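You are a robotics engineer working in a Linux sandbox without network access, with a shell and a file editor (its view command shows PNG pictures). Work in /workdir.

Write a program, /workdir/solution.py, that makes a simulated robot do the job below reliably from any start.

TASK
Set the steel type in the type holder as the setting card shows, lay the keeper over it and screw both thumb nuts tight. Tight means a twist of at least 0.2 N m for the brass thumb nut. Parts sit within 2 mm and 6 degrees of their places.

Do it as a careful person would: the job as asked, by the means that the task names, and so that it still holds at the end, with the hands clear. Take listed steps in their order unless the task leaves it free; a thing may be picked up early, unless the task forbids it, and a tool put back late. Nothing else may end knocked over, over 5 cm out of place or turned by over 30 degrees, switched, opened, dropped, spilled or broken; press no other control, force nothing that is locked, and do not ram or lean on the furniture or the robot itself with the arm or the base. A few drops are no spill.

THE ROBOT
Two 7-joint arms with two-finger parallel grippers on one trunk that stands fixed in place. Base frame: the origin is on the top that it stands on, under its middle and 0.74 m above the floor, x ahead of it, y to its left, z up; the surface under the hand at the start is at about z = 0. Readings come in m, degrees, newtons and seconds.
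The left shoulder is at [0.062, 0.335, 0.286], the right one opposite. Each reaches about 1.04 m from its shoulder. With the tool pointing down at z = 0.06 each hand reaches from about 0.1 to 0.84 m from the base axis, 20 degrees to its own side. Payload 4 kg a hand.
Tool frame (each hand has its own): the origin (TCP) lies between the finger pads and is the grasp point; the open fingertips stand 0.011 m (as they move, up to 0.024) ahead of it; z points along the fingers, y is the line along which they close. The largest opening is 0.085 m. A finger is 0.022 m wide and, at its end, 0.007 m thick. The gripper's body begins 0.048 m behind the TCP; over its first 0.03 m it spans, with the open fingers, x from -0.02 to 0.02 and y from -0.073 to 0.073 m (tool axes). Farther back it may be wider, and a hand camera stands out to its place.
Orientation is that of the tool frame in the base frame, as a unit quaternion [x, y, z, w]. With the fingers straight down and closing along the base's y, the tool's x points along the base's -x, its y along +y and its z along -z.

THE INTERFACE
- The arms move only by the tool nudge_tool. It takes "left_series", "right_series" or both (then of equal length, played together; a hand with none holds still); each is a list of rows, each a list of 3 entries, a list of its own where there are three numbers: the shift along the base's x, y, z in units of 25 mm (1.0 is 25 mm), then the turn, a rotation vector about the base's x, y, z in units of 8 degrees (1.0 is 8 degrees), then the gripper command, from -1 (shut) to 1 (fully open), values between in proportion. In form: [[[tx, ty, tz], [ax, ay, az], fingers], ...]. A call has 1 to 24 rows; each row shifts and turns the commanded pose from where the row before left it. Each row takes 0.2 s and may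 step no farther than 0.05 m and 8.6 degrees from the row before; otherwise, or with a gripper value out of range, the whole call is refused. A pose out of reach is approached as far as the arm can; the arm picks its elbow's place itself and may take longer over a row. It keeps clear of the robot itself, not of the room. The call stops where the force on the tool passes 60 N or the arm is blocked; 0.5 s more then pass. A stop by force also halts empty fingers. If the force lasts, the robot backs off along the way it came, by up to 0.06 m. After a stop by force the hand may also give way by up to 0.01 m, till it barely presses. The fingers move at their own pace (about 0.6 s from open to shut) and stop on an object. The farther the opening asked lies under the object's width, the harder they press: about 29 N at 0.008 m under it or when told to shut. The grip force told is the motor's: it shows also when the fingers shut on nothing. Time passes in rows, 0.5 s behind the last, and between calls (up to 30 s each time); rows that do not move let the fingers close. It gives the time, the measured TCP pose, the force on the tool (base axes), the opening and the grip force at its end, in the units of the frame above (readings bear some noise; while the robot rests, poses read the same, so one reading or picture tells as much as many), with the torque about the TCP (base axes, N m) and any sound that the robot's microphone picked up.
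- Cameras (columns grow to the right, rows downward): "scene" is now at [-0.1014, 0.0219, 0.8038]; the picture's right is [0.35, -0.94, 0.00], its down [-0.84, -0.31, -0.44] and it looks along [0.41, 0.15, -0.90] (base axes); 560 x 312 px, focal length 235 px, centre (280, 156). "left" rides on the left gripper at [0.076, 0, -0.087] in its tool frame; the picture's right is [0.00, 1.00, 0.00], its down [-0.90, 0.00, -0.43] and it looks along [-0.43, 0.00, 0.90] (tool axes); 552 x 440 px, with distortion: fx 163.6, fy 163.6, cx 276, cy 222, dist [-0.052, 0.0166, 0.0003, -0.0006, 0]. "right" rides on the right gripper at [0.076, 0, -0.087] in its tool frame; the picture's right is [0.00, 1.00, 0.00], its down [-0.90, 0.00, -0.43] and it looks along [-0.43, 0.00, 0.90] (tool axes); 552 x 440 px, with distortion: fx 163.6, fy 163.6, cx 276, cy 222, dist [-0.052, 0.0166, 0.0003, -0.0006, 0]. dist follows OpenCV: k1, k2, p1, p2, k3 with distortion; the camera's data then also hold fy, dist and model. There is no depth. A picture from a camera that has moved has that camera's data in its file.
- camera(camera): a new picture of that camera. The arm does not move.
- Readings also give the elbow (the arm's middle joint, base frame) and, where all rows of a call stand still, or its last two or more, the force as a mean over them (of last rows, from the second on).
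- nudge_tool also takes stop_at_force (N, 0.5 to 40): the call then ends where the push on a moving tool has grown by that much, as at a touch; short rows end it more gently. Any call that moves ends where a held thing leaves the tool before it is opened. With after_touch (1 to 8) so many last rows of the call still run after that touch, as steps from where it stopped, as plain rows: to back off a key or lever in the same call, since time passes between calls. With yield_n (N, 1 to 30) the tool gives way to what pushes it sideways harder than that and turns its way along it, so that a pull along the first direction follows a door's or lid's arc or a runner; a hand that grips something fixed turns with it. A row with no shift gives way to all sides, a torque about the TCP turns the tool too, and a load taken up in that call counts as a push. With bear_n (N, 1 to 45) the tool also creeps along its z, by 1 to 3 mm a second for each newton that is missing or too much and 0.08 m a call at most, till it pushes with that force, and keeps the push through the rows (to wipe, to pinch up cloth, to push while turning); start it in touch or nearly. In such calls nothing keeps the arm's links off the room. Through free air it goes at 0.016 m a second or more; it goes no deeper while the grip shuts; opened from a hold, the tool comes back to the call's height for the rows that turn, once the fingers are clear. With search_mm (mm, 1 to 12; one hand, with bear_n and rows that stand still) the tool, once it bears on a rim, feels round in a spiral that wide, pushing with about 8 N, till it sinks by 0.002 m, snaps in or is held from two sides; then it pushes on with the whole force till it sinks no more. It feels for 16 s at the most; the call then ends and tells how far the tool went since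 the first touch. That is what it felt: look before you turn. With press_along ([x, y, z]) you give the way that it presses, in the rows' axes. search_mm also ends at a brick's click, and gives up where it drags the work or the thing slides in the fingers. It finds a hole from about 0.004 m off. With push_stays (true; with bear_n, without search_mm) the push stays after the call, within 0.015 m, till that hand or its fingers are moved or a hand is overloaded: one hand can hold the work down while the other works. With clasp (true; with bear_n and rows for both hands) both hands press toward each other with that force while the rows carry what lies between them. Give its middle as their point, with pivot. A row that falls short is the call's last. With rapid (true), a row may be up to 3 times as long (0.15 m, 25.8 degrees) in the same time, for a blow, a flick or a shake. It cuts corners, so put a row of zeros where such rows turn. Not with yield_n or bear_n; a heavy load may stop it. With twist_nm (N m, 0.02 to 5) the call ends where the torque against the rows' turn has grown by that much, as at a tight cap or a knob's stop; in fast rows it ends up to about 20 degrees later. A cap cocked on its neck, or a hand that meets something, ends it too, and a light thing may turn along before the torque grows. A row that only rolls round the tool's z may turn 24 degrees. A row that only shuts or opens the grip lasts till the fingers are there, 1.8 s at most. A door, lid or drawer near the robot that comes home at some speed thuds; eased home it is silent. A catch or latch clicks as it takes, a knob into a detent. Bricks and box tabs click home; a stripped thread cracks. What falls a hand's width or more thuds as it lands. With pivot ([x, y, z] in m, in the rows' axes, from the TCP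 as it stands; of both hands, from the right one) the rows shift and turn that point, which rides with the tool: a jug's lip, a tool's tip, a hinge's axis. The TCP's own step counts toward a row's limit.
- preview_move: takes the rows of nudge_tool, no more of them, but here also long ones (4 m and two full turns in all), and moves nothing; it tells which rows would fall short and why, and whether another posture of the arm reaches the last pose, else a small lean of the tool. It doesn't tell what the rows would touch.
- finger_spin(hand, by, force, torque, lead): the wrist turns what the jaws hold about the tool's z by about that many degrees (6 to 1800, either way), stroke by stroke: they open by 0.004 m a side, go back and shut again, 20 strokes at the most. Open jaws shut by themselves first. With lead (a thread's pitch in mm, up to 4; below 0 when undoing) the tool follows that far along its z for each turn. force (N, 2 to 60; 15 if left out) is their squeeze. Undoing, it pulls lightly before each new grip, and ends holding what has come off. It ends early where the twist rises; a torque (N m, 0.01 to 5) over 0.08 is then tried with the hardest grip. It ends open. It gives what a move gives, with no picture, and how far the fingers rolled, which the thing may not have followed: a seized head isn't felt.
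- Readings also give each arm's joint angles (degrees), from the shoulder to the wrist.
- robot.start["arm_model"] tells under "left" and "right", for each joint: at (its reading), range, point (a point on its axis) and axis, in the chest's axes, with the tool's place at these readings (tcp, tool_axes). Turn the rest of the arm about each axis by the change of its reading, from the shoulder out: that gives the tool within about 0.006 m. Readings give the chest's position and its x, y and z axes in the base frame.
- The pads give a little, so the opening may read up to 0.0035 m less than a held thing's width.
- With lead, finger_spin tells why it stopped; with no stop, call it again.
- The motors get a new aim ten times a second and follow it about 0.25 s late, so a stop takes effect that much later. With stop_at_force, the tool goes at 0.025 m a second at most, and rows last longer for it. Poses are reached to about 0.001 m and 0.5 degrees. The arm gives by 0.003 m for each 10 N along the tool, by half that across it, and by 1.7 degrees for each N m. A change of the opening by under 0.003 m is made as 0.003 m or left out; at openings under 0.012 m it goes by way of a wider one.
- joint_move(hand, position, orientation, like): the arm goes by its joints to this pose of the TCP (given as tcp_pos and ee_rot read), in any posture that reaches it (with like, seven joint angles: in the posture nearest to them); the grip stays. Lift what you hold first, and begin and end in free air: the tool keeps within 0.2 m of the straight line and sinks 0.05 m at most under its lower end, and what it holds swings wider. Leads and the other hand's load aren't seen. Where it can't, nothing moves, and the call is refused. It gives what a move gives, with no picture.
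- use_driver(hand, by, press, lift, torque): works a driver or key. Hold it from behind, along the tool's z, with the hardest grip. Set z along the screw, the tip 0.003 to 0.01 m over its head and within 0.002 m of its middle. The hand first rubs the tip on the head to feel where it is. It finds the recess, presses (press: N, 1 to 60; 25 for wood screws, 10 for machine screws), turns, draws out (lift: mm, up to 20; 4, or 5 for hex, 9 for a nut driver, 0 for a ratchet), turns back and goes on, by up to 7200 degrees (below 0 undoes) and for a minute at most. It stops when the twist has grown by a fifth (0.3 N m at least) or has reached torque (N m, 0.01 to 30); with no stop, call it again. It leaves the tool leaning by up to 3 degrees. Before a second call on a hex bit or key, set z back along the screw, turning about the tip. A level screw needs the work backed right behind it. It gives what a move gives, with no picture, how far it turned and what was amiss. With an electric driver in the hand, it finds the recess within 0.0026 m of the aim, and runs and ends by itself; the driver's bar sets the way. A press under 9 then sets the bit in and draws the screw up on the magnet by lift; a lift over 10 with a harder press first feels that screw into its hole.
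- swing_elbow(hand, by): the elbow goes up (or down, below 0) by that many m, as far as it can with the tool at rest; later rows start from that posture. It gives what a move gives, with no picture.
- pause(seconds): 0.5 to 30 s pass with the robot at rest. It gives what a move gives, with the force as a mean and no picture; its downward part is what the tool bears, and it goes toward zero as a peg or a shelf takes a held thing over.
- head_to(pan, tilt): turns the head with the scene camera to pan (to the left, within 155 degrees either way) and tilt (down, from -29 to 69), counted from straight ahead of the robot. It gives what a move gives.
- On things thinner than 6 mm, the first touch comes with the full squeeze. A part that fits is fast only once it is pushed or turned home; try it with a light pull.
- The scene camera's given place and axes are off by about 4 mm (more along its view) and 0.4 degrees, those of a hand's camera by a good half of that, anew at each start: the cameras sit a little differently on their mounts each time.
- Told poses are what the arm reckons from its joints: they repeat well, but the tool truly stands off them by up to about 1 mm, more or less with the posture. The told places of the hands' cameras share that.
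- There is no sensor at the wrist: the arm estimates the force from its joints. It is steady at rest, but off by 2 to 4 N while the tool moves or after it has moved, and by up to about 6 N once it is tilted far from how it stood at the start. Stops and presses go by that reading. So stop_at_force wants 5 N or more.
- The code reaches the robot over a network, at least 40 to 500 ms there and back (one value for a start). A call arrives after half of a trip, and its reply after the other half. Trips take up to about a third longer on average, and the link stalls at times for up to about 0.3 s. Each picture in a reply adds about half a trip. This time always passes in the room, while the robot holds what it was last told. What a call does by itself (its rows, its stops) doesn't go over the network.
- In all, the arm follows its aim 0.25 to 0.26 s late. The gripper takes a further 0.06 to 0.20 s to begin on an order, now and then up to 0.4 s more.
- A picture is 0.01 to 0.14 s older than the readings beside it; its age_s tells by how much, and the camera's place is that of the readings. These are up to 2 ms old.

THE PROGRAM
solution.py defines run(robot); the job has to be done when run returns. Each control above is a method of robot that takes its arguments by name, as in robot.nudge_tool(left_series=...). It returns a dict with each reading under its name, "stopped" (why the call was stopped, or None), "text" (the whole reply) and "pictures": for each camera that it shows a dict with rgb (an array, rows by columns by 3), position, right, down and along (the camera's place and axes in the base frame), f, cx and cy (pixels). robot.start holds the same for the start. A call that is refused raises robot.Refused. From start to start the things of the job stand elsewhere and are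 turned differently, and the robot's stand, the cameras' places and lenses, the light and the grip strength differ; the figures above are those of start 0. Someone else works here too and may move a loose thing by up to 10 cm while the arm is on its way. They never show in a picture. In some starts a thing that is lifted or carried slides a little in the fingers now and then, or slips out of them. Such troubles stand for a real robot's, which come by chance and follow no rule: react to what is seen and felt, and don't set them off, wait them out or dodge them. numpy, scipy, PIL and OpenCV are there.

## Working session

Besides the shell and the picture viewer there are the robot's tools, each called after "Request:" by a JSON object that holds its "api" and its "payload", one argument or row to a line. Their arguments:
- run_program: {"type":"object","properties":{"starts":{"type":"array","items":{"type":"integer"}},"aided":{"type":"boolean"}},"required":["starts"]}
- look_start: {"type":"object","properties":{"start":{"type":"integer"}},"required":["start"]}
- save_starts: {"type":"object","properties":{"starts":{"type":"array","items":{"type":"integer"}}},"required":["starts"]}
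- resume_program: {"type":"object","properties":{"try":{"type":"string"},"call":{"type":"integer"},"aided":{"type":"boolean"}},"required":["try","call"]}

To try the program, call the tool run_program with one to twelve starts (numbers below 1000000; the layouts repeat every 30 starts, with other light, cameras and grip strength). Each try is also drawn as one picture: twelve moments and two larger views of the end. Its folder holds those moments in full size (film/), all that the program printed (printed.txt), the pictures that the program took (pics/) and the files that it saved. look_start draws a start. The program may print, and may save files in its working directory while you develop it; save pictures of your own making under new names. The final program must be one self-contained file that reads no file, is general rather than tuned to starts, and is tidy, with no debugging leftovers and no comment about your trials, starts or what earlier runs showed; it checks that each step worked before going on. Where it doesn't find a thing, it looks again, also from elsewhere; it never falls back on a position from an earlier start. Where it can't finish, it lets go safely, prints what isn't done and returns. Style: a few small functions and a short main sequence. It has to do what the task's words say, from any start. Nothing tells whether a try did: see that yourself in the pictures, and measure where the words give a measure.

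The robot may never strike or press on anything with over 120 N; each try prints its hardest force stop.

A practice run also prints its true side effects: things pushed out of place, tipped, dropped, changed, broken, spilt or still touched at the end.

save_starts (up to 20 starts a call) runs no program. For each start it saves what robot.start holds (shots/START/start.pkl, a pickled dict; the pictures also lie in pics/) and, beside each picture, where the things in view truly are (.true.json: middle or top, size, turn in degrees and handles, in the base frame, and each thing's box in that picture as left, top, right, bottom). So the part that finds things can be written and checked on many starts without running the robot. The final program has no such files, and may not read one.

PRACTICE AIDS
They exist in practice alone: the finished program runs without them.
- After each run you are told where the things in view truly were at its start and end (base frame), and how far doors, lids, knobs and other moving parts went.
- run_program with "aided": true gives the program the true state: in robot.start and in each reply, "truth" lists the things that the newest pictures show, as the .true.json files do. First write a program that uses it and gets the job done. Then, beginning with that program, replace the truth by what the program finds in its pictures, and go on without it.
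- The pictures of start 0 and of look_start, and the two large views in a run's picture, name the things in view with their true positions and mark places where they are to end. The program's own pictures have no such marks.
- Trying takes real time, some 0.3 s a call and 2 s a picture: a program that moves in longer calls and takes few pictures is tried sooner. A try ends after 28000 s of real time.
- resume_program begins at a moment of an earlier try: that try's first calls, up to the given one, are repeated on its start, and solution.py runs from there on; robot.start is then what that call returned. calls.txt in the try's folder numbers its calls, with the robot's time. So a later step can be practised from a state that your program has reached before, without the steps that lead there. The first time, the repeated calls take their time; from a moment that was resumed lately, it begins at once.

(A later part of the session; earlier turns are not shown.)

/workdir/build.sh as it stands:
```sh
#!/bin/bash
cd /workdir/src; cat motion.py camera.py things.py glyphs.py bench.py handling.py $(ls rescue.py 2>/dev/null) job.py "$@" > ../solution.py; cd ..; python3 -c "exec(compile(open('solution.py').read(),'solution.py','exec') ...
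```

Request:
{"api": "run_program", "payload": {
  "starts": [312,313,315,321,322,323,324,325,327,328,329,356],
  "aided": true
}}

```text
start 312: the program ran to its end; ended at 3276 s after 860 calls; force stops 0; side effects: none; picture: runs/053_start312/film.png
truly, at the start (base frame, m): figure seven type middle [0.176, 0.42, 0.025], turned -55.0 degrees; dash type middle [0.212, 0.367, 0.025], turned -55.0 degrees; letter k type middle [0.231, 0.341, 0.025], turned -55.0 degrees; figure two type middle [0.234, 0.441, 0.025], turned -55.0 degrees; letter p type middle [0.271, 0.388, 0.025], turned -55.0 degrees; figure three type middle [0.158, -0.122, 0.025], turned -73.0 degrees; figure five type middle [0.167, -0.153, 0.025], turned -73.0 degrees; letter l type middle [0.176, -0.183, 0.025], turned -73.0 degrees; figure seven type middle [0.21, -0.089, 0.025], turned -73.0 degrees; figure four type middle [0.229, -0.151, 0.025], turned -73.0 degrees; type keeper middle [0.395, 0.151, 0.02], turned -103.0 degrees; brass thumb nut middle [0.305, 0.199, 0.008], turned -79.0 degrees; brass thumb nut middle [0.289, -0.115, 0.008], turned -89.0 degrees; setting card middle [0.592, 0.328, 0.133], turned -89.0 degrees; figure one type middle [0.253, 0.415, 0.025], turned -55.0 degrees; type block middle [0.228, 0.398, 0.008], turned -55.0 degrees
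truly, at the end (base frame, m): figure seven type middle [0.245, 0.106, 0.027], turned -90.0 degrees; dash type middle [0.245, 0.122, 0.027], turned -90.0 degrees; letter k type middle [0.245, 0.202, 0.027], turned -90.0 degrees; figure two type middle [0.245, 0.138, 0.027], turned -90.0 degrees; letter p type middle [0.245, 0.058, 0.027], turned -90.0 degrees; figure three type middle [0.245, 0.17, 0.027], turned -90.0 degrees; figure five type middle [0.245, 0.154, 0.027], turned -90.0 degrees; letter l type middle [0.245, 0.074, 0.027], turned -90.0 degrees; figure seven type middle [0.245, 0.186, 0.027], turned -90.0 degrees; figure four type middle [0.245, 0.09, 0.027], turned -90.0 degrees; type keeper middle [0.245, 0.131, 0.039], turned -90.0 degrees; brass thumb nut middle [0.245, 0.236, 0.049], turned 2.0 degrees; brass thumb nut middle [0.245, 0.024, 0.049], turned 33.0 degrees; outer plate middle [0.212, -0.807, 0.02], turned -90.0 degrees; push-on clip middle [0.267, -0.807, 0.019], turned -90.0 degrees; outer plate middle [0.322, -0.807, 0.02], turned -90.0 degrees

start 313: the program ran to its end; ended at 1551 s after 865 calls; force stops 0; side effects: none; picture: runs/053_start313/film.png
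truly, at the start (base frame, m): figure seven type middle [0.252, 0.161, 0.025], turned -89.0 degrees; dash type middle [0.253, 0.097, 0.025], turned -89.0 degrees; letter k type middle [0.253, 0.065, 0.025], turned -89.0 degrees; figure two type middle [0.312, 0.146, 0.025], turned -89.0 degrees; letter p type middle [0.313, 0.082, 0.025], turned -89.0 degrees; figure three type middle [0.241, -0.39, 0.025], turned -92.0 degrees; figure five type middle [0.24, -0.422, 0.025], turned -92.0 degrees; letter l type middle [0.239, -0.454, 0.025], turned -92.0 degrees; figure seven type middle [0.302, -0.377, 0.025], turned -92.0 degrees; figure four type middle [0.299, -0.441, 0.025], turned -92.0 degrees; type keeper middle [0.364, -0.19, 0.02], turned -113.0 degrees; brass thumb nut middle [0.334, -0.031, 0.008], turned -107.0 degrees; brass thumb nut middle [0.363, -0.377, 0.008], turned -98.0 degrees; setting card middle [0.56, -0.035, 0.133], turned -90.0 degrees; type holder leaflet middle [0.508, -0.555, 0.133], turned -86.0 degrees; keeper rest middle [0.364, -0.19, 0.009], turned -113.0 degrees
truly, at the end (base frame, m): figure seven type middle [0.245, -0.13, 0.027], turned -91.0 degrees; dash type middle [0.243, -0.194, 0.027], turned -91.0 degrees; letter k type middle [0.245, -0.114, 0.027], turned -91.0 degrees; figure two type middle [0.244, -0.178, 0.027], turned -91.0 degrees; letter p type middle [0.243, -0.258, 0.027], turned -91.0 degrees; figure three type middle [0.244, -0.146, 0.027], turned -91.0 degrees; figure five type middle [0.244, -0.162, 0.027], turned -91.0 degrees; letter l type middle [0.243, -0.242, 0.027], turned -91.0 degrees; figure seven type middle [0.243, -0.21, 0.027], turned -91.0 degrees; figure four type middle [0.243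, -0.226, 0.027], turned -91.0 degrees; type keeper middle [0.244, -0.186, 0.039], turned -91.0 degrees; brass thumb nut middle [0.242, -0.292, 0.049], turned -43.0 degrees; brass thumb nut middle [0.245, -0.08, 0.049], turned 6.0 degrees; type holder leaflet middle [0.507, -0.561, 0.133], turned -87.0 degrees

start 315: the program ran to its end; ended at 1218 s after 598 calls; force stops 0; side effects: none; picture: runs/053_start315/film.png
truly, at the start (base frame, m): figure seven type middle [0.186, 0.412, 0.025], turned -104.0 degrees; dash type middle [0.171, 0.35, 0.025], turned -104.0 degrees; letter k type middle [0.163, 0.319, 0.025], turned -104.0 degrees; figure two type middle [0.24, 0.382, 0.025], turned -104.0 degrees; letter p type middle [0.225, 0.32, 0.025], turned -104.0 degrees; figure three type middle [0.118, -0.142, 0.025], turned -81.0 degrees; figure five type middle [0.123, -0.174, 0.025], turned -81.0 degrees; letter l type middle [0.128, -0.205, 0.025], turned -81.0 degrees; figure seven type middle [0.175, -0.116, 0.025], turned -81.0 degrees; figure four type middle [0.185, -0.18, 0.025], turned -81.0 degrees; type keeper middle [0.276, 0.125, 0.02], turned -86.0 degrees; brass thumb nut middle [0.325, 0.357, 0.008], turned -116.0 degrees; brass thumb nut middle [0.334, -0.082, 0.008], turned -125.0 degrees; setting card middle [0.486, 0.325, 0.133], turned -86.0 degrees; type holder leaflet middle [0.528, -0.124, 0.133], turned -86.0 degrees; figure one type middle [0.233, 0.351, 0.025], turned -104.0 degrees
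truly, at the end (base frame, m): figure seven type middle [0.195, 0.106, 0.027], turned -90.0 degrees; dash type middle [0.195, 0.122, 0.027], turned -90.0 degrees; letter k type middle [0.195, 0.201, 0.027], turned -90.0 degrees; figure two type middle [0.195, 0.138, 0.027], turned -89.0 degrees; letter p type middle [0.195, 0.058, 0.027], turned -90.0 degrees; figure three type middle [0.195, 0.17, 0.027], turned -90.0 degrees; figure five type middle [0.195, 0.154, 0.027], turned -90.0 degrees; letter l type middle [0.195, 0.074, 0.027], turned -90.0 degrees; figure seven type middle [0.195, 0.186, 0.027], turned -89.0 degrees; figure four type middle [0.195, 0.09, 0.027], turned -90.0 degrees; type keeper middle [0.195, 0.129, 0.039], turned -90.0 degrees; brass thumb nut middle [0.195, 0.024, 0.049], turned -169.0 degrees; brass thumb nut middle [0.195, 0.236, 0.049], turned -42.0 degrees; outer plate middle [0.162, -0.807, 0.02], turned -90.0 degrees; push-on clip middle [0.217, -0.807, 0.019], turned -90.0 degrees; outer plate middle [0.272, -0.807, 0.02], turned -90.0 degrees

start 321: the program ran to its end; ended at 1757 s after 772 calls; force stops 0; side effects: none; picture: runs/053_start321/film.png
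truly, at the start (base frame, m): figure seven type middle [0.126, 0.556, 0.025], turned -79.0 degrees; dash type middle [0.139, 0.493, 0.025], turned -79.0 degrees; letter k type middle [0.145, 0.461, 0.025], turned -79.0 degrees; figure two type middle [0.188, 0.551, 0.025], turned -79.0 degrees; letter p type middle [0.2, 0.488, 0.025], turned -79.0 degrees; figure three type middle [0.181, -0.038, 0.025], turned -63.0 degrees; figure five type middle [0.196, -0.067, 0.025], turned -63.0 degrees; letter l type middle [0.211, -0.095, 0.025], turned -63.0 degrees; figure seven type middle [0.227, 0.004, 0.025], turned -63.0 degrees; figure four type middle [0.256, -0.053, 0.025], turned -63.0 degrees; type keeper middle [0.349, 0.202, 0.02], turned -107.0 degrees; brass thumb nut middle [0.296, 0.456, 0.008], turned -101.0 degrees; brass thumb nut middle [0.449, 0.119, 0.008], turned -72.0 degrees; letter f type middle [0.242, -0.025, 0.025], turned -63.0 degrees; type holder leaflet middle [0.527, -0.159, 0.133], turned -95.0 degrees; type block middle [0.215, -0.038, 0.008], turned -63.0 degrees
truly, at the end (base frame, m): figure seven type middle [0.246, 0.203, 0.027], turned -91.0 degrees; dash type middle [0.246, 0.219, 0.027], turned -90.0 degrees; figure two type middle [0.246, 0.235, 0.027], turned -91.0 degrees; letter p type middle [0.245, 0.155, 0.027], turned -90.0 degrees; letter l type middle [0.246, 0.171, 0.027], turned -90.0 degrees; figure four type middle [0.246, 0.187, 0.027], turned -90.0 degrees; type keeper middle [0.246, 0.227, 0.039], turned -91.0 degrees; brass thumb nut middle [0.245, 0.121, 0.049], turned 174.0 degrees; brass thumb nut middle [0.246, 0.333, 0.049], turned -37.0 degrees; outer plate middle [0.212, -0.707, 0.02], turned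 -90.0 degrees; inner plate middle [0.212, -0.813, 0.02], turned -90.0 degrees; push-on clip middle [0.267, -0.707, 0.019], turned -90.0 degrees; inner plate middle [0.267, -0.813, 0.02], turned -90.0 degrees; plate board middle [0.295, -0.76, 0.011], turned -90.0 degrees; outer plate middle [0.322, -0.707, 0.02], turned -90.0 degrees; inner plate middle [0.322, -0.813, 0.02], turned -90.0 degrees

start 322: the program ran to its end; ended at 1416 s after 681 calls; force stops 0; side effects: none; picture: runs/053_start322/film.png
truly, at the start (base frame, m): figure seven type middle [0.141, 0.078, 0.025], turned -60.0 degrees; dash type middle [0.173, 0.022, 0.025], turned -60.0 degrees; letter k type middle [0.189, -0.005, 0.025], turned -60.0 degrees; figure two type middle [0.201, 0.094, 0.025], turned -60.0 degrees; letter p type middle [0.233, 0.039, 0.025], turned -60.0 degrees; figure three type middle [0.218, -0.445, 0.025], turned -56.0 degrees; figure five type middle [0.236, -0.472, 0.025], turned -56.0 degrees; letter l type middle [0.254, -0.498, 0.025], turned -56.0 degrees; figure seven type middle [0.258, -0.398, 0.025], turned -56.0 degrees; figure four type middle [0.294, -0.451, 0.025], turned -56.0 degrees; type keeper middle [0.379, -0.172, 0.02], turned -108.0 degrees; brass thumb nut middle [0.38, 0.035, 0.008], turned -108.0 degrees; brass thumb nut middle [0.413, -0.348, 0.008], turned -107.0 degrees; setting card middle [0.588, -0.014, 0.133], turned -94.0 degrees; figure one type middle [0.217, 0.066, 0.025], turned -60.0 degrees; keeper rest middle [0.379, -0.172, 0.009], turned -108.0 degrees
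truly, at the end (base frame, m): figure seven type middle [0.245, -0.114, 0.027], turned -89.0 degrees; dash type middle [0.245, -0.178, 0.027], turned -90.0 degrees; letter k type middle [0.245, -0.098, 0.027], turned -90.0 degrees; figure two type middle [0.245, -0.162, 0.027], turned -90.0 degrees; letter p type middle [0.245, -0.242, 0.027], turned -90.0 degrees; figure three type middle [0.245, -0.13, 0.027], turned -90.0 degrees; figure five type middle [0.245, -0.146, 0.027], turned -90.0 degrees; letter l type middle [0.245, -0.226, 0.027], turned -90.0 degrees; figure seven type middle [0.245, -0.195, 0.027], turned -90.0 degrees; figure four type middle [0.245, -0.21, 0.027], turned -90.0 degrees; type keeper middle [0.245, -0.171, 0.039], turned -90.0 degrees; brass thumb nut middle [0.245, -0.276, 0.049], turned -91.0 degrees; brass thumb nut middle [0.245, -0.064, 0.049], turned -46.0 degrees; letter r type middle [0.2, -0.419, 0.025], turned -56.0 degrees; type block middle [0.251, -0.442, 0.008], turned -56.0 degrees; letter f type middle [0.276, -0.425, 0.025], turned -56.0 degrees

start 323: the program ran to its end; ended at 1842 s after 950 calls; force stops 0; side effects: none; picture: runs/053_start323/film.png
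truly, at the start (base frame, m): figure seven type middle [0.23, 0.452, 0.025], turned -92.0 degrees; dash type middle [0.228, 0.388, 0.025], turned -92.0 degrees; letter k type middle [0.227, 0.356, 0.025], turned -92.0 degrees; figure two type middle [0.289, 0.434, 0.025], turned -92.0 degrees; letter p type middle [0.287, 0.37, 0.025], turned -92.0 degrees; figure three type middle [0.103, -0.028, 0.025], turned -94.0 degrees; figure five type middle [0.101, -0.06, 0.025], turned -94.0 degrees; letter l type middle [0.098, -0.092, 0.025], turned -94.0 degrees; figure seven type middle [0.164, -0.017, 0.025], turned -94.0 degrees; figure four type middle [0.159, -0.081, 0.025], turned -94.0 degrees; type keeper middle [0.333, 0.121, 0.02], turned -99.0 degrees; brass thumb nut middle [0.363, 0.327, 0.008], turned -84.0 degrees; brass thumb nut middle [0.251, -0.058, 0.008], turned -70.0 degrees; keeper rest middle [0.333, 0.121, 0.009], turned -99.0 degrees; type holder middle [0.245, 0.13, 0.027], turned -90.0 degrees; figure one type middle [0.288, 0.402, 0.025], turned -92.0 degrees
truly, at the end (base frame, m): figure seven type middle [0.247, 0.108, 0.027], turned -91.0 degrees; dash type middle [0.247, 0.124, 0.027], turned -92.0 degrees; letter k type middle [0.249, 0.204, 0.027], turned -92.0 degrees; figure two type middle [0.247, 0.14, 0.027], turned -91.0 degrees; letter p type middle [0.245, 0.06, 0.027], turned -91.0 degrees; figure three type middle [0.248, 0.172, 0.027], turned -91.0 degrees; figure five type middle [0.248, 0.156, 0.027], turned -91.0 degrees; letter l type middle [0.246, 0.076, 0.027], turned -91.0 degrees; figure seven type middle [0.249, 0.188, 0.027], turned -92.0 degrees; figure four type middle [0.246, 0.092, 0.027], turned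 -91.0 degrees; type keeper middle [0.247, 0.132, 0.039], turned -91.0 degrees; brass thumb nut middle [0.245, 0.026, 0.049], turned -87.0 degrees; brass thumb nut middle [0.25, 0.238, 0.049], turned -12.0 degrees; outer plate middle [0.212, -0.807, 0.02], turned -90.0 degrees; push-on clip middle [0.267, -0.807, 0.019], turned -90.0 degrees; outer plate middle [0.322, -0.807, 0.02], turned -90.0 degrees

start 324: the program ran to its end; ended at 1138 s after 757 calls; force stops 37, the hardest at 99 N; side effects: ty nut2 on the floor; picture: runs/053_start324/film.png
truly, at the start (base frame, m): figure seven type middle [0.206, 0.473, 0.025], turned -120.0 degrees; dash type middle [0.174, 0.417, 0.025], turned -120.0 degrees; letter k type middle [0.158, 0.389, 0.025], turned -120.0 degrees; figure two type middle [0.25, 0.429, 0.025], turned -120.0 degrees; letter p type middle [0.218, 0.374, 0.025], turned -120.0 degrees; figure three type middle [0.198, -0.138, 0.025], turned -102.0 degrees; figure five type middle [0.191, -0.169, 0.025], turned -102.0 degrees; letter l type middle [0.184, -0.201, 0.025], turned -102.0 degrees; figure seven type middle [0.26, -0.135, 0.025], turned -102.0 degrees; figure four type middle [0.246, -0.198, 0.025], turned -102.0 degrees; type keeper middle [0.305, 0.146, 0.02], turned -86.0 degrees; brass thumb nut middle [0.309, 0.302, 0.008], turned -96.0 degrees; brass thumb nut middle [0.322, -0.051, 0.008], turned -62.0 degrees; keeper rest middle [0.305, 0.146, 0.009], turned -86.0 degrees; setting card middle [0.494, 0.256, 0.133], turned -100.0 degrees; letter r type middle [0.204, -0.107, 0.025], turned -102.0 degrees
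truly, at the end (base frame, m): type keeper middle [0.197, 0.128, 0.039], turned -90.0 degrees; brass thumb nut middle [0.309, 0.302, 0.008], turned -96.0 degrees; brass thumb nut middle [-0.034, -0.627, -0.732], turned 95.0 degrees; outer plate middle [0.162, -0.807, 0.02], turned -90.0 degrees; push-on clip middle [0.217, -0.807, 0.019], turned -90.0 degrees; outer plate middle [0.272, -0.807, 0.02], turned -90.0 degrees; plate board middle [0.245, -0.86, 0.011], turned -90.0 degrees; inner plate middle [0.162, -0.913, 0.02], turned -90.0 degrees; push-on clip middle [0.327, -0.807, 0.019], turned -90.0 degrees; inner plate middle [0.217, -0.913, 0.02], turned -90.0 degrees; inner plate middle [0.272, -0.913, 0.02], turned -90.0 degrees; nylon roller middle [0.275, -1.015, 0.008], turned -90.0 degrees; type block middle [0.208, 0.416, 0.008], turned -120.0 degrees
Stopped: the left arm does not get through. Not done: screwing the thumb nuts tight.

start 325: the program ran to its end; ended at 1106 s after 597 calls; force stops 0; side effects: none; picture: runs/053_start325/film.png
truly, at the start (base frame, m): figure seven type middle [0.196, 0.482, 0.025], turned -88.0 degrees; dash type middle [0.198, 0.418, 0.025], turned -88.0 degrees; letter k type middle [0.199, 0.386, 0.025], turned -88.0 degrees; figure two type middle [0.256, 0.468, 0.025], turned -88.0 degrees; letter p type middle [0.258, 0.404, 0.025], turned -88.0 degrees; figure three type middle [0.187, -0.09, 0.025], turned -62.0 degrees; figure five type middle [0.202, -0.118, 0.025], turned -62.0 degrees; letter l type middle [0.217, -0.146, 0.025], turned -62.0 degrees; figure seven type middle [0.232, -0.047, 0.025], turned -62.0 degrees; figure four type middle [0.262, -0.104, 0.025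], turned -62.0 degrees; type keeper middle [0.397, 0.207, 0.02], turned -90.0 degrees; brass thumb nut middle [0.316, 0.439, 0.008], turned -97.0 degrees; brass thumb nut middle [0.386, 0.003, 0.008], turned -92.0 degrees; letter f type middle [0.247, -0.075, 0.025], turned -62.0 degrees; type holder middle [0.295, 0.18, 0.027], turned -90.0 degrees; keeper rest middle [0.397, 0.207, 0.009], turned -90.0 degrees
truly, at the end (base frame, m): figure seven type middle [0.295, 0.236, 0.027], turned -90.0 degrees; dash type middle [0.295, 0.172, 0.027], turned -90.0 degrees; letter k type middle [0.295, 0.252, 0.027], turned -90.0 degrees; figure two type middle [0.295, 0.188, 0.027], turned -90.0 degrees; letter p type middle [0.295, 0.108, 0.027], turned -90.0 degrees; figure three type middle [0.295, 0.22, 0.027], turned -90.0 degrees; figure five type middle [0.295, 0.204, 0.027], turned -90.0 degrees; letter l type middle [0.295, 0.124, 0.027], turned -90.0 degrees; figure seven type middle [0.295, 0.156, 0.027], turned -90.0 degrees; figure four type middle [0.295, 0.139, 0.027], turned -90.0 degrees; type keeper middle [0.295, 0.179, 0.039], turned -90.0 degrees; brass thumb nut middle [0.295, 0.074, 0.049], turned -93.0 degrees; brass thumb nut middle [0.295, 0.286, 0.049], turned -73.0 degrees; outer plate middle [0.262, -0.757, 0.02], turned -90.0 degrees; push-on clip middle [0.317, -0.757, 0.019], turned -90.0 degrees; inner plate middle [0.262, -0.863, 0.02], turned -90.0 degrees

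start 327: the program ran to its end; ended at 2092 s after 1162 calls; force stops 0; side effects: none; picture: runs/053_start327/film.png
truly, at the start (base frame, m): figure seven type middle [0.184, 0.405, 0.025], turned -100.0 degrees; dash type middle [0.172, 0.342, 0.025], turned -100.0 degrees; letter k type middle [0.166, 0.31, 0.025], turned -100.0 degrees; figure two type middle [0.24, 0.378, 0.025], turned -100.0 degrees; letter p type middle [0.228, 0.315, 0.025], turned -100.0 degrees; letter l type middle [0.118, -0.078, 0.025], turned -77.0 degrees; figure seven type middle [0.158, 0.013, 0.025], turned -77.0 degrees; figure four type middle [0.173, -0.049, 0.025], turned -77.0 degrees; type keeper middle [0.323, 0.137, 0.02], turned -90.0 degrees; brass thumb nut middle [0.347, 0.318, 0.008], turned -64.0 degrees; brass thumb nut middle [0.244, -0.131, 0.008], turned -118.0 degrees; keeper rest middle [0.323, 0.137, 0.009], turned -90.0 degrees; type holder middle [0.245, 0.13, 0.027], turned -90.0 degrees; type holder leaflet middle [0.537, -0.195, 0.133], turned -77.0 degrees; letter f type middle [0.166, -0.018, 0.025], turned -77.0 degrees; type block middle [0.136, -0.025, 0.008], turned -77.0 degrees
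truly, at the end (base frame, m): figure seven type middle [0.243, 0.102, 0.027], turned -92.0 degrees; dash type middle [0.243, 0.118, 0.027], turned -91.0 degrees; letter k type middle [0.244, 0.197, 0.027], turned -90.0 degrees; figure two type middle [0.243, 0.134, 0.027], turned -91.0 degrees; letter p type middle [0.242, 0.054, 0.027], turned -90.0 degrees; figure three type middle [0.244, 0.165, 0.027], turned -91.0 degrees; figure five type middle [0.243, 0.15, 0.027], turned -91.0 degrees; letter l type middle [0.242, 0.07, 0.027], turned -91.0 degrees; figure seven type middle [0.244, 0.182, 0.027], turned -91.0 degrees; figure four type middle [0.243, 0.085, 0.027], turned -91.0 degrees; type keeper middle [0.243, 0.125, 0.039], turned -91.0 degrees; brass thumb nut middle [0.244, 0.231, 0.049], turned -24.0 degrees; brass thumb nut middle [0.242, 0.019, 0.049], turned 126.0 degrees; outer plate middle [0.212, -0.807, 0.02], turned -90.0 degrees; push-on clip middle [0.267, -0.807, 0.019], turned -90.0 degrees; outer plate middle [0.322, -0.807, 0.02], turned -90.0 degrees

start 328: the program ran to its end; ended at 2008 s after 722 calls; force stops 0; side effects: none; picture: runs/053_start328/film.png
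truly, at the start (base frame, m): figure seven type middle [0.181, 0.435, 0.025], turned -76.0 degrees; dash type middle [0.196, 0.373, 0.025], turned -76.0 degrees; letter k type middle [0.204, 0.342, 0.025], turned -76.0 degrees; figure two type middle [0.243, 0.434, 0.025], turned -76.0 degrees; letter p type middle [0.258, 0.372, 0.025], turned -76.0 degrees; figure three type middle [0.174, -0.056, 0.025], turned -71.0 degrees; figure five type middle [0.184, -0.086, 0.025], turned -71.0 degrees; letter l type middle [0.194, -0.116, 0.025], turned -71.0 degrees; figure seven type middle [0.225, -0.021, 0.025], turned -71.0 degrees; figure four type middle [0.246, -0.082, 0.025], turned -71.0 degrees; type keeper middle [0.395, 0.171, 0.02], turned -91.0 degrees; brass thumb nut middle [0.35, 0.401, 0.008], turned -106.0 degrees; brass thumb nut middle [0.327, -0.005, 0.008], turned -116.0 degrees; letter f type middle [0.236, -0.052, 0.025], turned -71.0 degrees; keeper rest middle [0.395, 0.171, 0.009], turned -91.0 degrees; type holder middle [0.295, 0.18, 0.027], turned -90.0 degrees
truly, at the end (base frame, m): type keeper middle [0.296, 0.178, 0.039], turned -90.0 degrees; brass thumb nut middle [0.295, 0.072, 0.049], turned 34.0 degrees; brass thumb nut middle [0.296, 0.284, 0.049], turned -93.0 degrees; outer plate middle [0.262, -0.757, 0.02], turned -90.0 degrees; push-on clip middle [0.317, -0.757, 0.019], turned -90.0 degrees; inner plate middle [0.262, -0.863, 0.02], turned -90.0 degrees; inner plate middle [0.317, -0.863, 0.02], turned -90.0 degrees; outer plate middle [0.372, -0.757, 0.02], turned -90.0 degrees; plate board middle [0.345, -0.81, 0.011], turned -90.0 degrees; inner plate middle [0.372, -0.863, 0.02], turned -90.0 degrees; push-on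 clip middle [0.427, -0.757, 0.019], turned -90.0 degrees; nylon roller middle [0.375, -0.965, 0.008], turned -90.0 degrees; figure one type middle [0.251, 0.403, 0.025], turned -76.0 degrees

start 329: the program ran to its end; ended at 1248 s after 684 calls; force stops 0; side effects: none; picture: runs/053_start329/film.png
truly, at the start (base frame, m): figure seven type middle [0.182, 0.479, 0.025], turned -109.0 degrees; dash type middle [0.162, 0.418, 0.025], turned -109.0 degrees; letter k type middle [0.151, 0.388, 0.025], turned -109.0 degrees; figure two type middle [0.234, 0.444, 0.025], turned -109.0 degrees; letter p type middle [0.213, 0.384, 0.025], turned -109.0 degrees; figure three type middle [0.198, -0.026, 0.025], turned -129.0 degrees; figure five type middle [0.178, -0.051, 0.025], turned -129.0 degrees; letter l type middle [0.158, -0.076, 0.025], turned -129.0 degrees; figure seven type middle [0.255, -0.051, 0.025], turned -129.0 degrees; figure four type middle [0.215, -0.101, 0.025], turned -129.0 degrees; type keeper middle [0.4, 0.208, 0.02], turned -90.0 degrees; brass thumb nut middle [0.382, 0.377, 0.008], turned -107.0 degrees; brass thumb nut middle [0.416, -0.02, 0.008], turned -116.0 degrees; type holder leaflet middle [0.555, -0.07, 0.133], turned -91.0 degrees; letter r type middle [0.218, -0.001, 0.025], turned -129.0 degrees; letter f type middle [0.235, -0.076, 0.025], turned -129.0 degrees
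truly, at the end (base frame, m): figure seven type middle [0.295, 0.156, 0.027], turned -91.0 degrees; dash type middle [0.295, 0.172, 0.027], turned -91.0 degrees; letter k type middle [0.295, 0.252, 0.027], turned -90.0 degrees; figure two type middle [0.295, 0.188, 0.027], turned -90.0 degrees; letter p type middle [0.294, 0.108, 0.027], turned -90.0 degrees; figure three type middle [0.295, 0.22, 0.027], turned -90.0 degrees; figure five type middle [0.295, 0.204, 0.027], turned -90.0 degrees; letter l type middle [0.294, 0.124, 0.027], turned -91.0 degrees; figure seven type middle [0.295, 0.236, 0.027], turned -91.0 degrees; figure four type middle [0.295, 0.14, 0.027], turned -91.0 degrees; type keeper middle [0.295, 0.181, 0.039], turned -90.0 degrees; brass thumb nut middle [0.294, 0.074, 0.049], turned -144.0 degrees; brass thumb nut middle [0.296, 0.286, 0.049], turned -92.0 degrees; outer plate middle [0.262, -0.757, 0.02], turned -90.0 degrees; push-on clip middle [0.317, -0.757, 0.019], turned -90.0 degrees; inner plate middle [0.262, -0.863, 0.02], turned -90.0 degrees

start 356: the program ran to its end; ended at 1148 s after 627 calls; force stops 0; side effects: none; picture: runs/053_start356/film.png
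truly, at the start (base frame, m): dash type middle [0.168, 0.369, 0.025], turned -77.0 degrees; letter k type middle [0.175, 0.338, 0.025], turned -77.0 degrees; figure two type middle [0.216, 0.429, 0.025], turned -77.0 degrees; letter p type middle [0.23, 0.367, 0.025], turned -77.0 degrees; figure three type middle [0.139, -0.103, 0.025], turned -62.0 degrees; figure five type middle [0.154, -0.131, 0.025], turned -62.0 degrees; letter l type middle [0.17, -0.159, 0.025], turned -62.0 degrees; figure seven type middle [0.185, -0.06, 0.025], turned -62.0 degrees; figure four type middle [0.215, -0.116, 0.025], turned -62.0 degrees; type keeper middle [0.262, 0.176, 0.02], turned -90.0 degrees; brass thumb nut middle [0.302, 0.347, 0.008], turned -98.0 degrees; brass thumb nut middle [0.35, -0.066, 0.008], turned -63.0 degrees; letter f type middle [0.2, -0.088, 0.025], turned -62.0 degrees; setting card middle [0.496, 0.373, 0.133], turned -75.0 degrees; keeper rest middle [0.262, 0.176, 0.009], turned -90.0 degrees; type holder middle [0.195, 0.13, 0.027], turned -90.0 degrees
truly, at the end (base frame, m): figure seven type middle [0.195, 0.106, 0.027], turned -91.0 degrees; dash type middle [0.195, 0.122, 0.027], turned -90.0 degrees; letter k type middle [0.195, 0.202, 0.027], turned -90.0 degrees; figure two type middle [0.195, 0.138, 0.027], turned -90.0 degrees; letter p type middle [0.195, 0.058, 0.027], turned -90.0 degrees; figure three type middle [0.195, 0.17, 0.027], turned -90.0 degrees; figure five type middle [0.195, 0.154, 0.027], turned -90.0 degrees; letter l type middle [0.195, 0.074, 0.027], turned -90.0 degrees; figure seven type middle [0.195, 0.186, 0.027], turned -90.0 degrees; figure four type middle [0.195, 0.09, 0.027], turned -90.0 degrees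; type keeper middle [0.195, 0.129, 0.039], turned -90.0 degrees; brass thumb nut middle [0.195, 0.024, 0.049], turned -77.0 degrees; brass thumb nut middle [0.195, 0.236, 0.049], turned 65.0 degrees; outer plate middle [0.162, -0.807, 0.02], turned -90.0 degrees; push-on clip middle [0.217, -0.807, 0.019], turned -90.0 degrees; outer plate middle [0.272, -0.807, 0.02], turned -90.0 degrees
```

```bash
cd /workdir; ./build.sh; md5sum solution.py; for d in runs/053_start*; do echo "== $d $(cat $d/printed.txt | cut -c1-200)"; grep -E "TROUBLE|60 N|Traceback" $d/log.txt | cut -c1-110; done
```

```text
1742 solution.py
1247d1e5862b5bc12e998be00b4fd68b  solution.py
== runs/053_start312 
[1763s 1804] TROUBLE a thumb nut does not come tight call 634
[2608s 2817] TROUBLE a thumb nut does not come tight call 721
== runs/053_start313 
[539s 434] TROUBLE a part slipped out of the fingers call 467
[671s 563] TROUBLE a part slipped out of the fingers call 579
== runs/053_start315 
== runs/053_start321 
[283s 196] TROUBLE a part slipped out of the fingers call 147
[528s 361] TROUBLE a part slipped out of the fingers call 275
== runs/053_start322 
[1006s 867] TROUBLE the nut is no longer where it was call 554
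== runs/053_start323 
[536s 418] TROUBLE a part slipped out of the fingers call 389
[706s 558] TROUBLE a part slipped out of the fingers call 491
[968s 796] TROUBLE a part slipped out of the fingers call 633
== runs/053_start324 Stopped: the left arm does not get through. Not done: screwing the thumb nuts tight.
[706s 571] TROUBLE a part slipped out of the fingers call 516
[1020s 895] TROUBLE the left arm does not get through call 662
[1025s 899] TROUBLE the left arm does not get through call 665
[1027s 901] TROUBLE the left arm does not get through call 667
[1031s 905] TROUBLE the left arm does not get through call 670
[1033s 906] TROUBLE the left arm does not get through call 672
[1037s 910] TROUBLE the left arm does not get through call 675
[1039s 912] TROUBLE the left arm does not get through call 677
[1043s 916] TROUBLE the left arm does not get through call 680
[1045s 918] TROUBLE the left arm does not get through call 682
[1049s 922] TROUBLE the left arm does not get through call 685
[1051s 923] TROUBLE the left arm does not get through call 687
[1055s 927] TROUBLE the left arm does not get through call 690
[1057s 929] TROUBLE the left arm does not get through call 692
[1060s 932] TROUBLE the left arm does not get through call 695
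[1062s 934]     # 697 nudge_tool STOP stopped in row 4 (left hand): the force on the tool passed its limit at 
[1062s 934] TROUBLE the left arm does not get through call 697
[1066s 937] TROUBLE the left arm does not get through call 700
[1068s 938] TROUBLE the left arm does not get through call 702
[1071s 942] TROUBLE the left arm does not get through call 705
[1073s 944] TROUBLE the left arm does not get through call 707
[1077s 947] TROUBLE the left arm does not get through call 710
[1079s 949] TROUBLE the left arm does not get through call 712
[1082s 952] TROUBLE the left arm does not get through call 715
[1084s 954] TROUBLE the left arm does not get through call 717
[1088s 957] TROUBLE the left arm does not get through call 720
[1090s 958] TROUBLE the left arm does not get through call 722
[1094s 962] TROUBLE the left arm does not get through call 725
[1096s 964] TROUBLE the left arm does not get through call 727
[1099s 968] TROUBLE the left arm does not get through call 730
[1101s 970] TROUBLE the left arm does not get through call 732
[1105s 973] TROUBLE the left arm does not get through call 735
[1106s 975] TROUBLE the left arm does not get through call 737
[1110s 978] TROUBLE the left arm does not get through call 740
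[1112s 979] TROUBLE the left arm does not get through call 742
[1116s 983] TROUBLE the left arm does not get through call 745
[1118s 984] TROUBLE the left arm does not get through call 747
[1121s 987] TROUBLE the left arm does not get through call 750
[1123s 989] TROUBLE the left arm does not get through call 752
== runs/053_start325 
== runs/053_start327 
[330s 268] TROUBLE a part slipped out of the fingers call 254
[539s 420] TROUBLE a part slipped out of the fingers call 390
[863s 700] TROUBLE a part slipped out of the fingers call 603
[1558s 1385] TROUBLE a part slipped out of the fingers call 964
== runs/053_start328 
[1580s 1668] TROUBLE a thumb nut does not come tight call 609
== runs/053_start329 
[421s 328] TROUBLE a part slipped out of the fingers call 319
== runs/053_start356 
```

```bash
cd /workdir; n=$(grep -n "call 516" runs/053_start324/log.txt | head -1 | cut -d: -f1); sed -n "$((n-5)),$((n+48))p" runs/053_start324/log.txt | grep -v "align" | cut -c1-250 | head -50
```

```text
[696s 564]   confirm ([0.2, -0.3, 0.0], 'brass thumb nut err [-1.0, -0.8, 0.0] yaw 62.0 tilt 0') shot 64
[705s 570]   picked w 0.0276
[706s 571]     # 516 nudge_tool STOP stopped in row 4 (right hand): the held thing left the tool; the commanded pose is now the measured one
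[706s 571] TROUBLE a part slipped out of the fingers call 516
[715s 577] find_again holder True type holder err [-1.0, 0.1] yaw 0.7 tilt 0 shot 65
[725s 584] find_again type block True type block err [-0.6, -0.4, -0.5] yaw 0.2 tilt 0 shot 66
[756s 610]   finds [(1.49, [281.4, -33.3, 11.7]), (1.46, [279.4, -33.0, 10.8]), (-0.83, [286.3, -88.0, 73.5])]
[756s 615]   refined [280.4, -33.1, 9.5] up [ 0. -1. -0.] border [0.58] filled [0.79] views 5
[756s 615]   closely at [320.6, -51.7, 30.0] False shot 72
[796s 652]   finds [(1.85, [277.2, -33.0, 9.6]), (0.43, [203.7, 37.4, 38.4]), (0.42, [204.4, 36.7, 38.7])]
[831s 679]   finds [(1.84, [277.6, -33.2, 9.7]), (1.84, [276.5, -32.0, 9.6]), (-0.79, [277.7, 1.1, 72.3])]
[831s 685]   refined [276.9, -32.8, 8.7] up [ 0.  0. -1.] border [0.88] filled [0.93] views 5
[831s 685]   closely at [277.2, -33.0, 9.6] True shot 82
[831s 685] LOOKED FOR nut [276.9, -32.8, 16.7] tilt 180.0 brass thumb nut err [-1.1, 0.2, 0.7] yaw 16.7 tilt 180
[831s 693] == call 592 nut None
[831s 693] == call 592 nut None
[886s 759] == call 601 nut ('left', 'pick', array([   0.28,   -0.03,    0.03, -155.27,  -32.  ]), 'place', array([ 0.2 , -0.49,  0.02, 45.  , 58.  ]), 'goal', [195.7, -494.3, 13.5], 'cost', 73, 'of', 20, 'q', [32, 40, -9, 99, -27, 59, -46])
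[894s 764]   picked w 0.0281
[912s 778]     # 618 nudge_tool STOP stopped in row 8 (left hand): the force on the tool changed by as much as was asked; the commanded pose now li
[913s 780]     # 619 nudge_tool STOP stopped in row 4 (left hand): the force on the tool changed by as much as was asked; the commanded pose now li
[913s 780]   felt to 0.5 F [ 0.4 -1.2  5.4]
[916s 782]   put down [ 0.2  -0.49  0.07 44.97 57.94]
[925s 788] find_again holder True type holder err [0.4, -1.1] yaw 0.3 tilt 0 shot 82
[974s 824]   finds [(1.77, [186.0, -514.6, 8.2]), (-0.77, [230.2, -459.6, 12.2]), (-0.97, [258.9, -514.8, 83.2])]
[974s 829]   refined [186.1, -514.3, 7.8] up [ 0.  0. -1.] border [0.78] filled [0.92] views 5
[974s 829]   closely at [190.0, -500.0, 13.5] True shot 88
[974s 829] LOOKED FOR nut [186.1, -514.3, 16.0] tilt 180.0 brass thumb nut err [0.1, -1.3, 3.0] yaw -152.6 tilt 152
[974s 838] == call 655 nut None
[974s 838] == call 655 nut None
[1020s 895]     # 662 nudge_tool STOP stopped in row 19 (left hand): the force on the tool passed its limit at 70 N (the readings are from after the
[1020s 895] TROUBLE the left arm does not get through call 662
[1025s 899]     # 665 nudge_tool STOP stopped in row 12 (left hand): the force on the tool passed its limit at 70 N (the readings are from after the
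[1025s 899] TROUBLE the left arm does not get through call 665
[1027s 901]     # 667 nudge_tool STOP stopped in row 6 (left hand): the force on the tool passed its limit at 76 N (the readings are from after the 
[1027s 901] TROUBLE the left arm does not get through call 667
[1031s 905]     # 670 nudge_tool STOP stopped in row 7 (left hand): the force on the tool passed its limit at 76 N (the readings are from after the 
[1031s 905] TROUBLE the left arm does not get through call 670
[1033s 906]     # 672 nudge_tool STOP stopped in row 5 (left hand): the force on the tool passed its limit at 78 N (the readings are from after the 
[1033s 906] TROUBLE the left arm does not get through call 672
[1037s 910]     # 675 nudge_tool STOP stopped in row 6 (left hand): the force on the tool passed its limit at 71 N (the readings are from after the 
[1037s 910] TROUBLE the left arm does not get through call 675
[1039s 912]     # 677 nudge_tool STOP stopped in row 6 (left hand): the force on the tool passed its limit at 81 N (the readings are from after the 
[1039s 912] TROUBLE the left arm does not get through call 677
[1043s 916]     # 680 nudge_tool STOP stopped in row 6 (left hand): the force on the tool passed its limit at 74 N (the readings are from after the 
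[1043s 916] TROUBLE the left arm does not get through call 680
[1045s 918]     # 682 nudge_tool STOP stopped in row 6 (left hand): the force on the tool passed its limit at 82 N (the readings are from after the 
[1045s 918] TROUBLE the left arm does not get through call 682
[1049s 922]     # 685 nudge_tool STOP stopped in row 6 (left hand): the force on the tool passed its limit at 78 N (the readings are from after the 
[1049s 922] TROUBLE the left arm does not get through call 685
```

View /workdir/runs/053_start324/film.png

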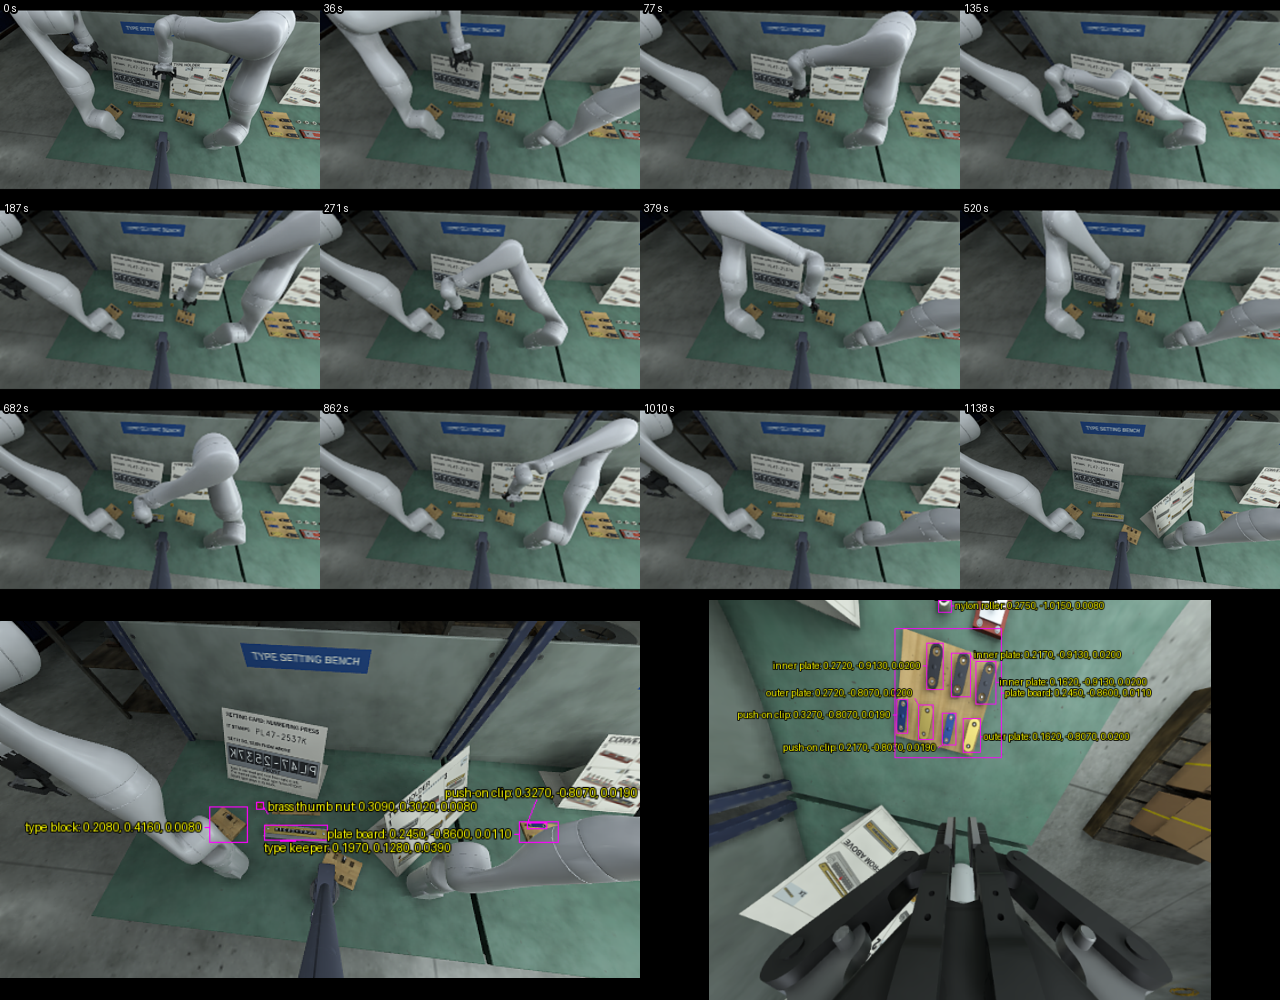

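```bash
cd /workdir; grep -E "stock" runs/053_start324/log.txt | cut -c1-500; grep -E "passed its limit" runs/053_start324/log.txt | sed -E 's/.*row ([0-9]+).*limit at ([0-9]+) N.*/\1:\2/' | tr '\n' ' '; echo; sed -n '650,668p' runs/053_start324/calls.txt | tr '\n' ';'; grep -E "preview" runs/053_start324/log.txt | tail -5 | cut -c1-250; cat > solution.py <<'EOF'
def run(robot):
    s = robot.start
    print([(k, s[k]) for k in ("left_tcp_pos", "left_ee_rot", "left_ft_force", "left_joint angles", "left_elbow")], s["stopped"])
    print([(t["name"], t["centre"], t.get("yaw")) for t in robot.camera(camera="scene")["truth"] if "leaflet" in t["name"] or "block" in t["name"] or "nut" in t["name"]])
EOF
```

```text
[69s 44] stock True [('holder', [194.0, 130.0], -90), ('keeper', [306.0, 142.0], -87), ('type block', [226.0, -158.0], -102), ('type block', [210.0, 414.0], -120), ('nut', [322.0, -54.0], 0), ('nut', [310.0, 302.0], 0)] ('card', [396.0, 274.0], -100)
19:70 12:70 6:76 7:76 5:78 6:71 6:81 6:74 6:82 6:78 6:78 6:79 6:77 5:93 4:60 5:74 5:78 5:95 5:82 6:79 6:71 5:91 5:77 5:94 5:77 5:86 5:75 5:84 5:74 5:92 5:76 5:99 5:77 5:84 5:77 5:87 5:74 
650 968.7 s pause;651 968.9 s camera;652 969.3 s preview_move;653 973.2 s nudge_tool;654 974.4 s pause;655 974.6 s camera;656 1005.7 s nudge_tool;657 1005.9 s preview_move;658 1008.8 s nudge_tool;659 1009.8 s swing_elbow;660 1010.2 s preview_move;661 1015.9 s nudge_tool;662 1020.4 s nudge_tool;663 1022.1 s pause;664 1022.3 s preview_move;665 1025.3 s nudge_tool;666 1025.6 s preview_move;667 1027.4 s nudge_tool;668 1029.1 s pause;
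```

Request:
{"api": "resume_program", "payload": {
  "try": "053_start324",
  "call": 662,
  "aided": true
}}

```text
start 324: the program ran to its end; ended at 1021 s after 1 calls; force stops 1, the hardest at 70 N; side effects: type line leaflet is still touched; picture: runs/054_start324/film.png
truly, at the start (base frame, m): figure seven type middle [0.206, 0.473, 0.025], turned -120.0 degrees; dash type middle [0.174, 0.417, 0.025], turned -120.0 degrees; letter k type middle [0.158, 0.389, 0.025], turned -120.0 degrees; figure two type middle [0.25, 0.429, 0.025], turned -120.0 degrees; letter p type middle [0.218, 0.374, 0.025], turned -120.0 degrees; figure three type middle [0.198, -0.138, 0.025], turned -102.0 degrees; figure five type middle [0.191, -0.169, 0.025], turned -102.0 degrees; letter l type middle [0.184, -0.201, 0.025], turned -102.0 degrees; figure seven type middle [0.26, -0.135, 0.025], turned -102.0 degrees; figure four type middle [0.246, -0.198, 0.025], turned -102.0 degrees; type keeper middle [0.305, 0.146, 0.02], turned -86.0 degrees; brass thumb nut middle [0.309, 0.302, 0.008], turned -96.0 degrees; brass thumb nut middle [0.322, -0.051, 0.008], turned -62.0 degrees; keeper rest middle [0.305, 0.146, 0.009], turned -86.0 degrees; setting card middle [0.494, 0.256, 0.133], turned -100.0 degrees; letter r type middle [0.204, -0.107, 0.025], turned -102.0 degrees
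truly, at the end (base frame, m): figure seven type middle [0.197, 0.104, 0.027], turned -90.0 degrees; dash type middle [0.197, 0.12, 0.027], turned -90.0 degrees; figure two type middle [0.197, 0.136, 0.027], turned -90.0 degrees; letter p type middle [0.196, 0.057, 0.027], turned -91.0 degrees; type keeper middle [0.197, 0.128, 0.039], turned -90.0 degrees; brass thumb nut middle [0.309, 0.302, 0.008], turned -96.0 degrees; brass thumb nut middle [0.186, -0.513, 0.005], turned 68.0 degrees; type holder leaflet middle [0.334, -0.414, 0.133], turned -98.0 degrees; outer plate middle [0.162, -0.807, 0.02], turned -90.0 degrees; push-on clip middle [0.217, -0.807, 0.019], turned -90.0 degrees; outer plate middle [0.272, -0.807, 0.02], turned -90.0 degrees; plate board middle [0.245, -0.86, 0.011], turned -90.0 degrees; push-on clip middle [0.327, -0.807, 0.019], turned -90.0 degrees; inner plate middle [0.162, -0.913, 0.02], turned -90.0 degrees; inner plate middle [0.217, -0.913, 0.02], turned -90.0 degrees; type block middle [0.214, -0.159, 0.008], turned -107.0 degrees
[('left_tcp_pos', [0.3793, -0.3749, 0.2328]), ('left_ee_rot', [-0.576, 0.754, -0.222, -0.224]), ('left_ft_force', [-1.5, -0.1, 3.3]), ('left_joint angles', [47.7, 51.5, -22.1, 54.2, -7.8, 47.5, 51.7]), ('left_elbow', [0.285, 0.0912, 0.5491])] stopped in row 19 (left hand): the force on the tool passed its limit at 70 N (the readings are from after the stop); the commanded pose is now the measured one
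[('brass thumb nut', [0.309, 0.302, 0.008], -96.0), ('brass thumb nut', [0.186, -0.513, 0.005], 68.0), ('type holder leaflet', [0.333, -0.414, 0.133], -98.0)]
```

```bash
cd /workdir; ./build.sh; ls runs/054_start324 runs/054_start324/pics runs/054_start324/film
```

```text
1742 solution.py
runs/054_start324:
calls.txt
film
film.png
pics
printed.txt
solution.py

runs/054_start324/film:
00_0s.png
01_36s.png
02_77s.png
03_115s.png
04_168s.png
05_242s.png
06_379s.png
07_520s.png
08_682s.png
09_808s.png
10_958s.png
11_1021s.png

runs/054_start324/pics:
720_scene.json
720_scene.png
```

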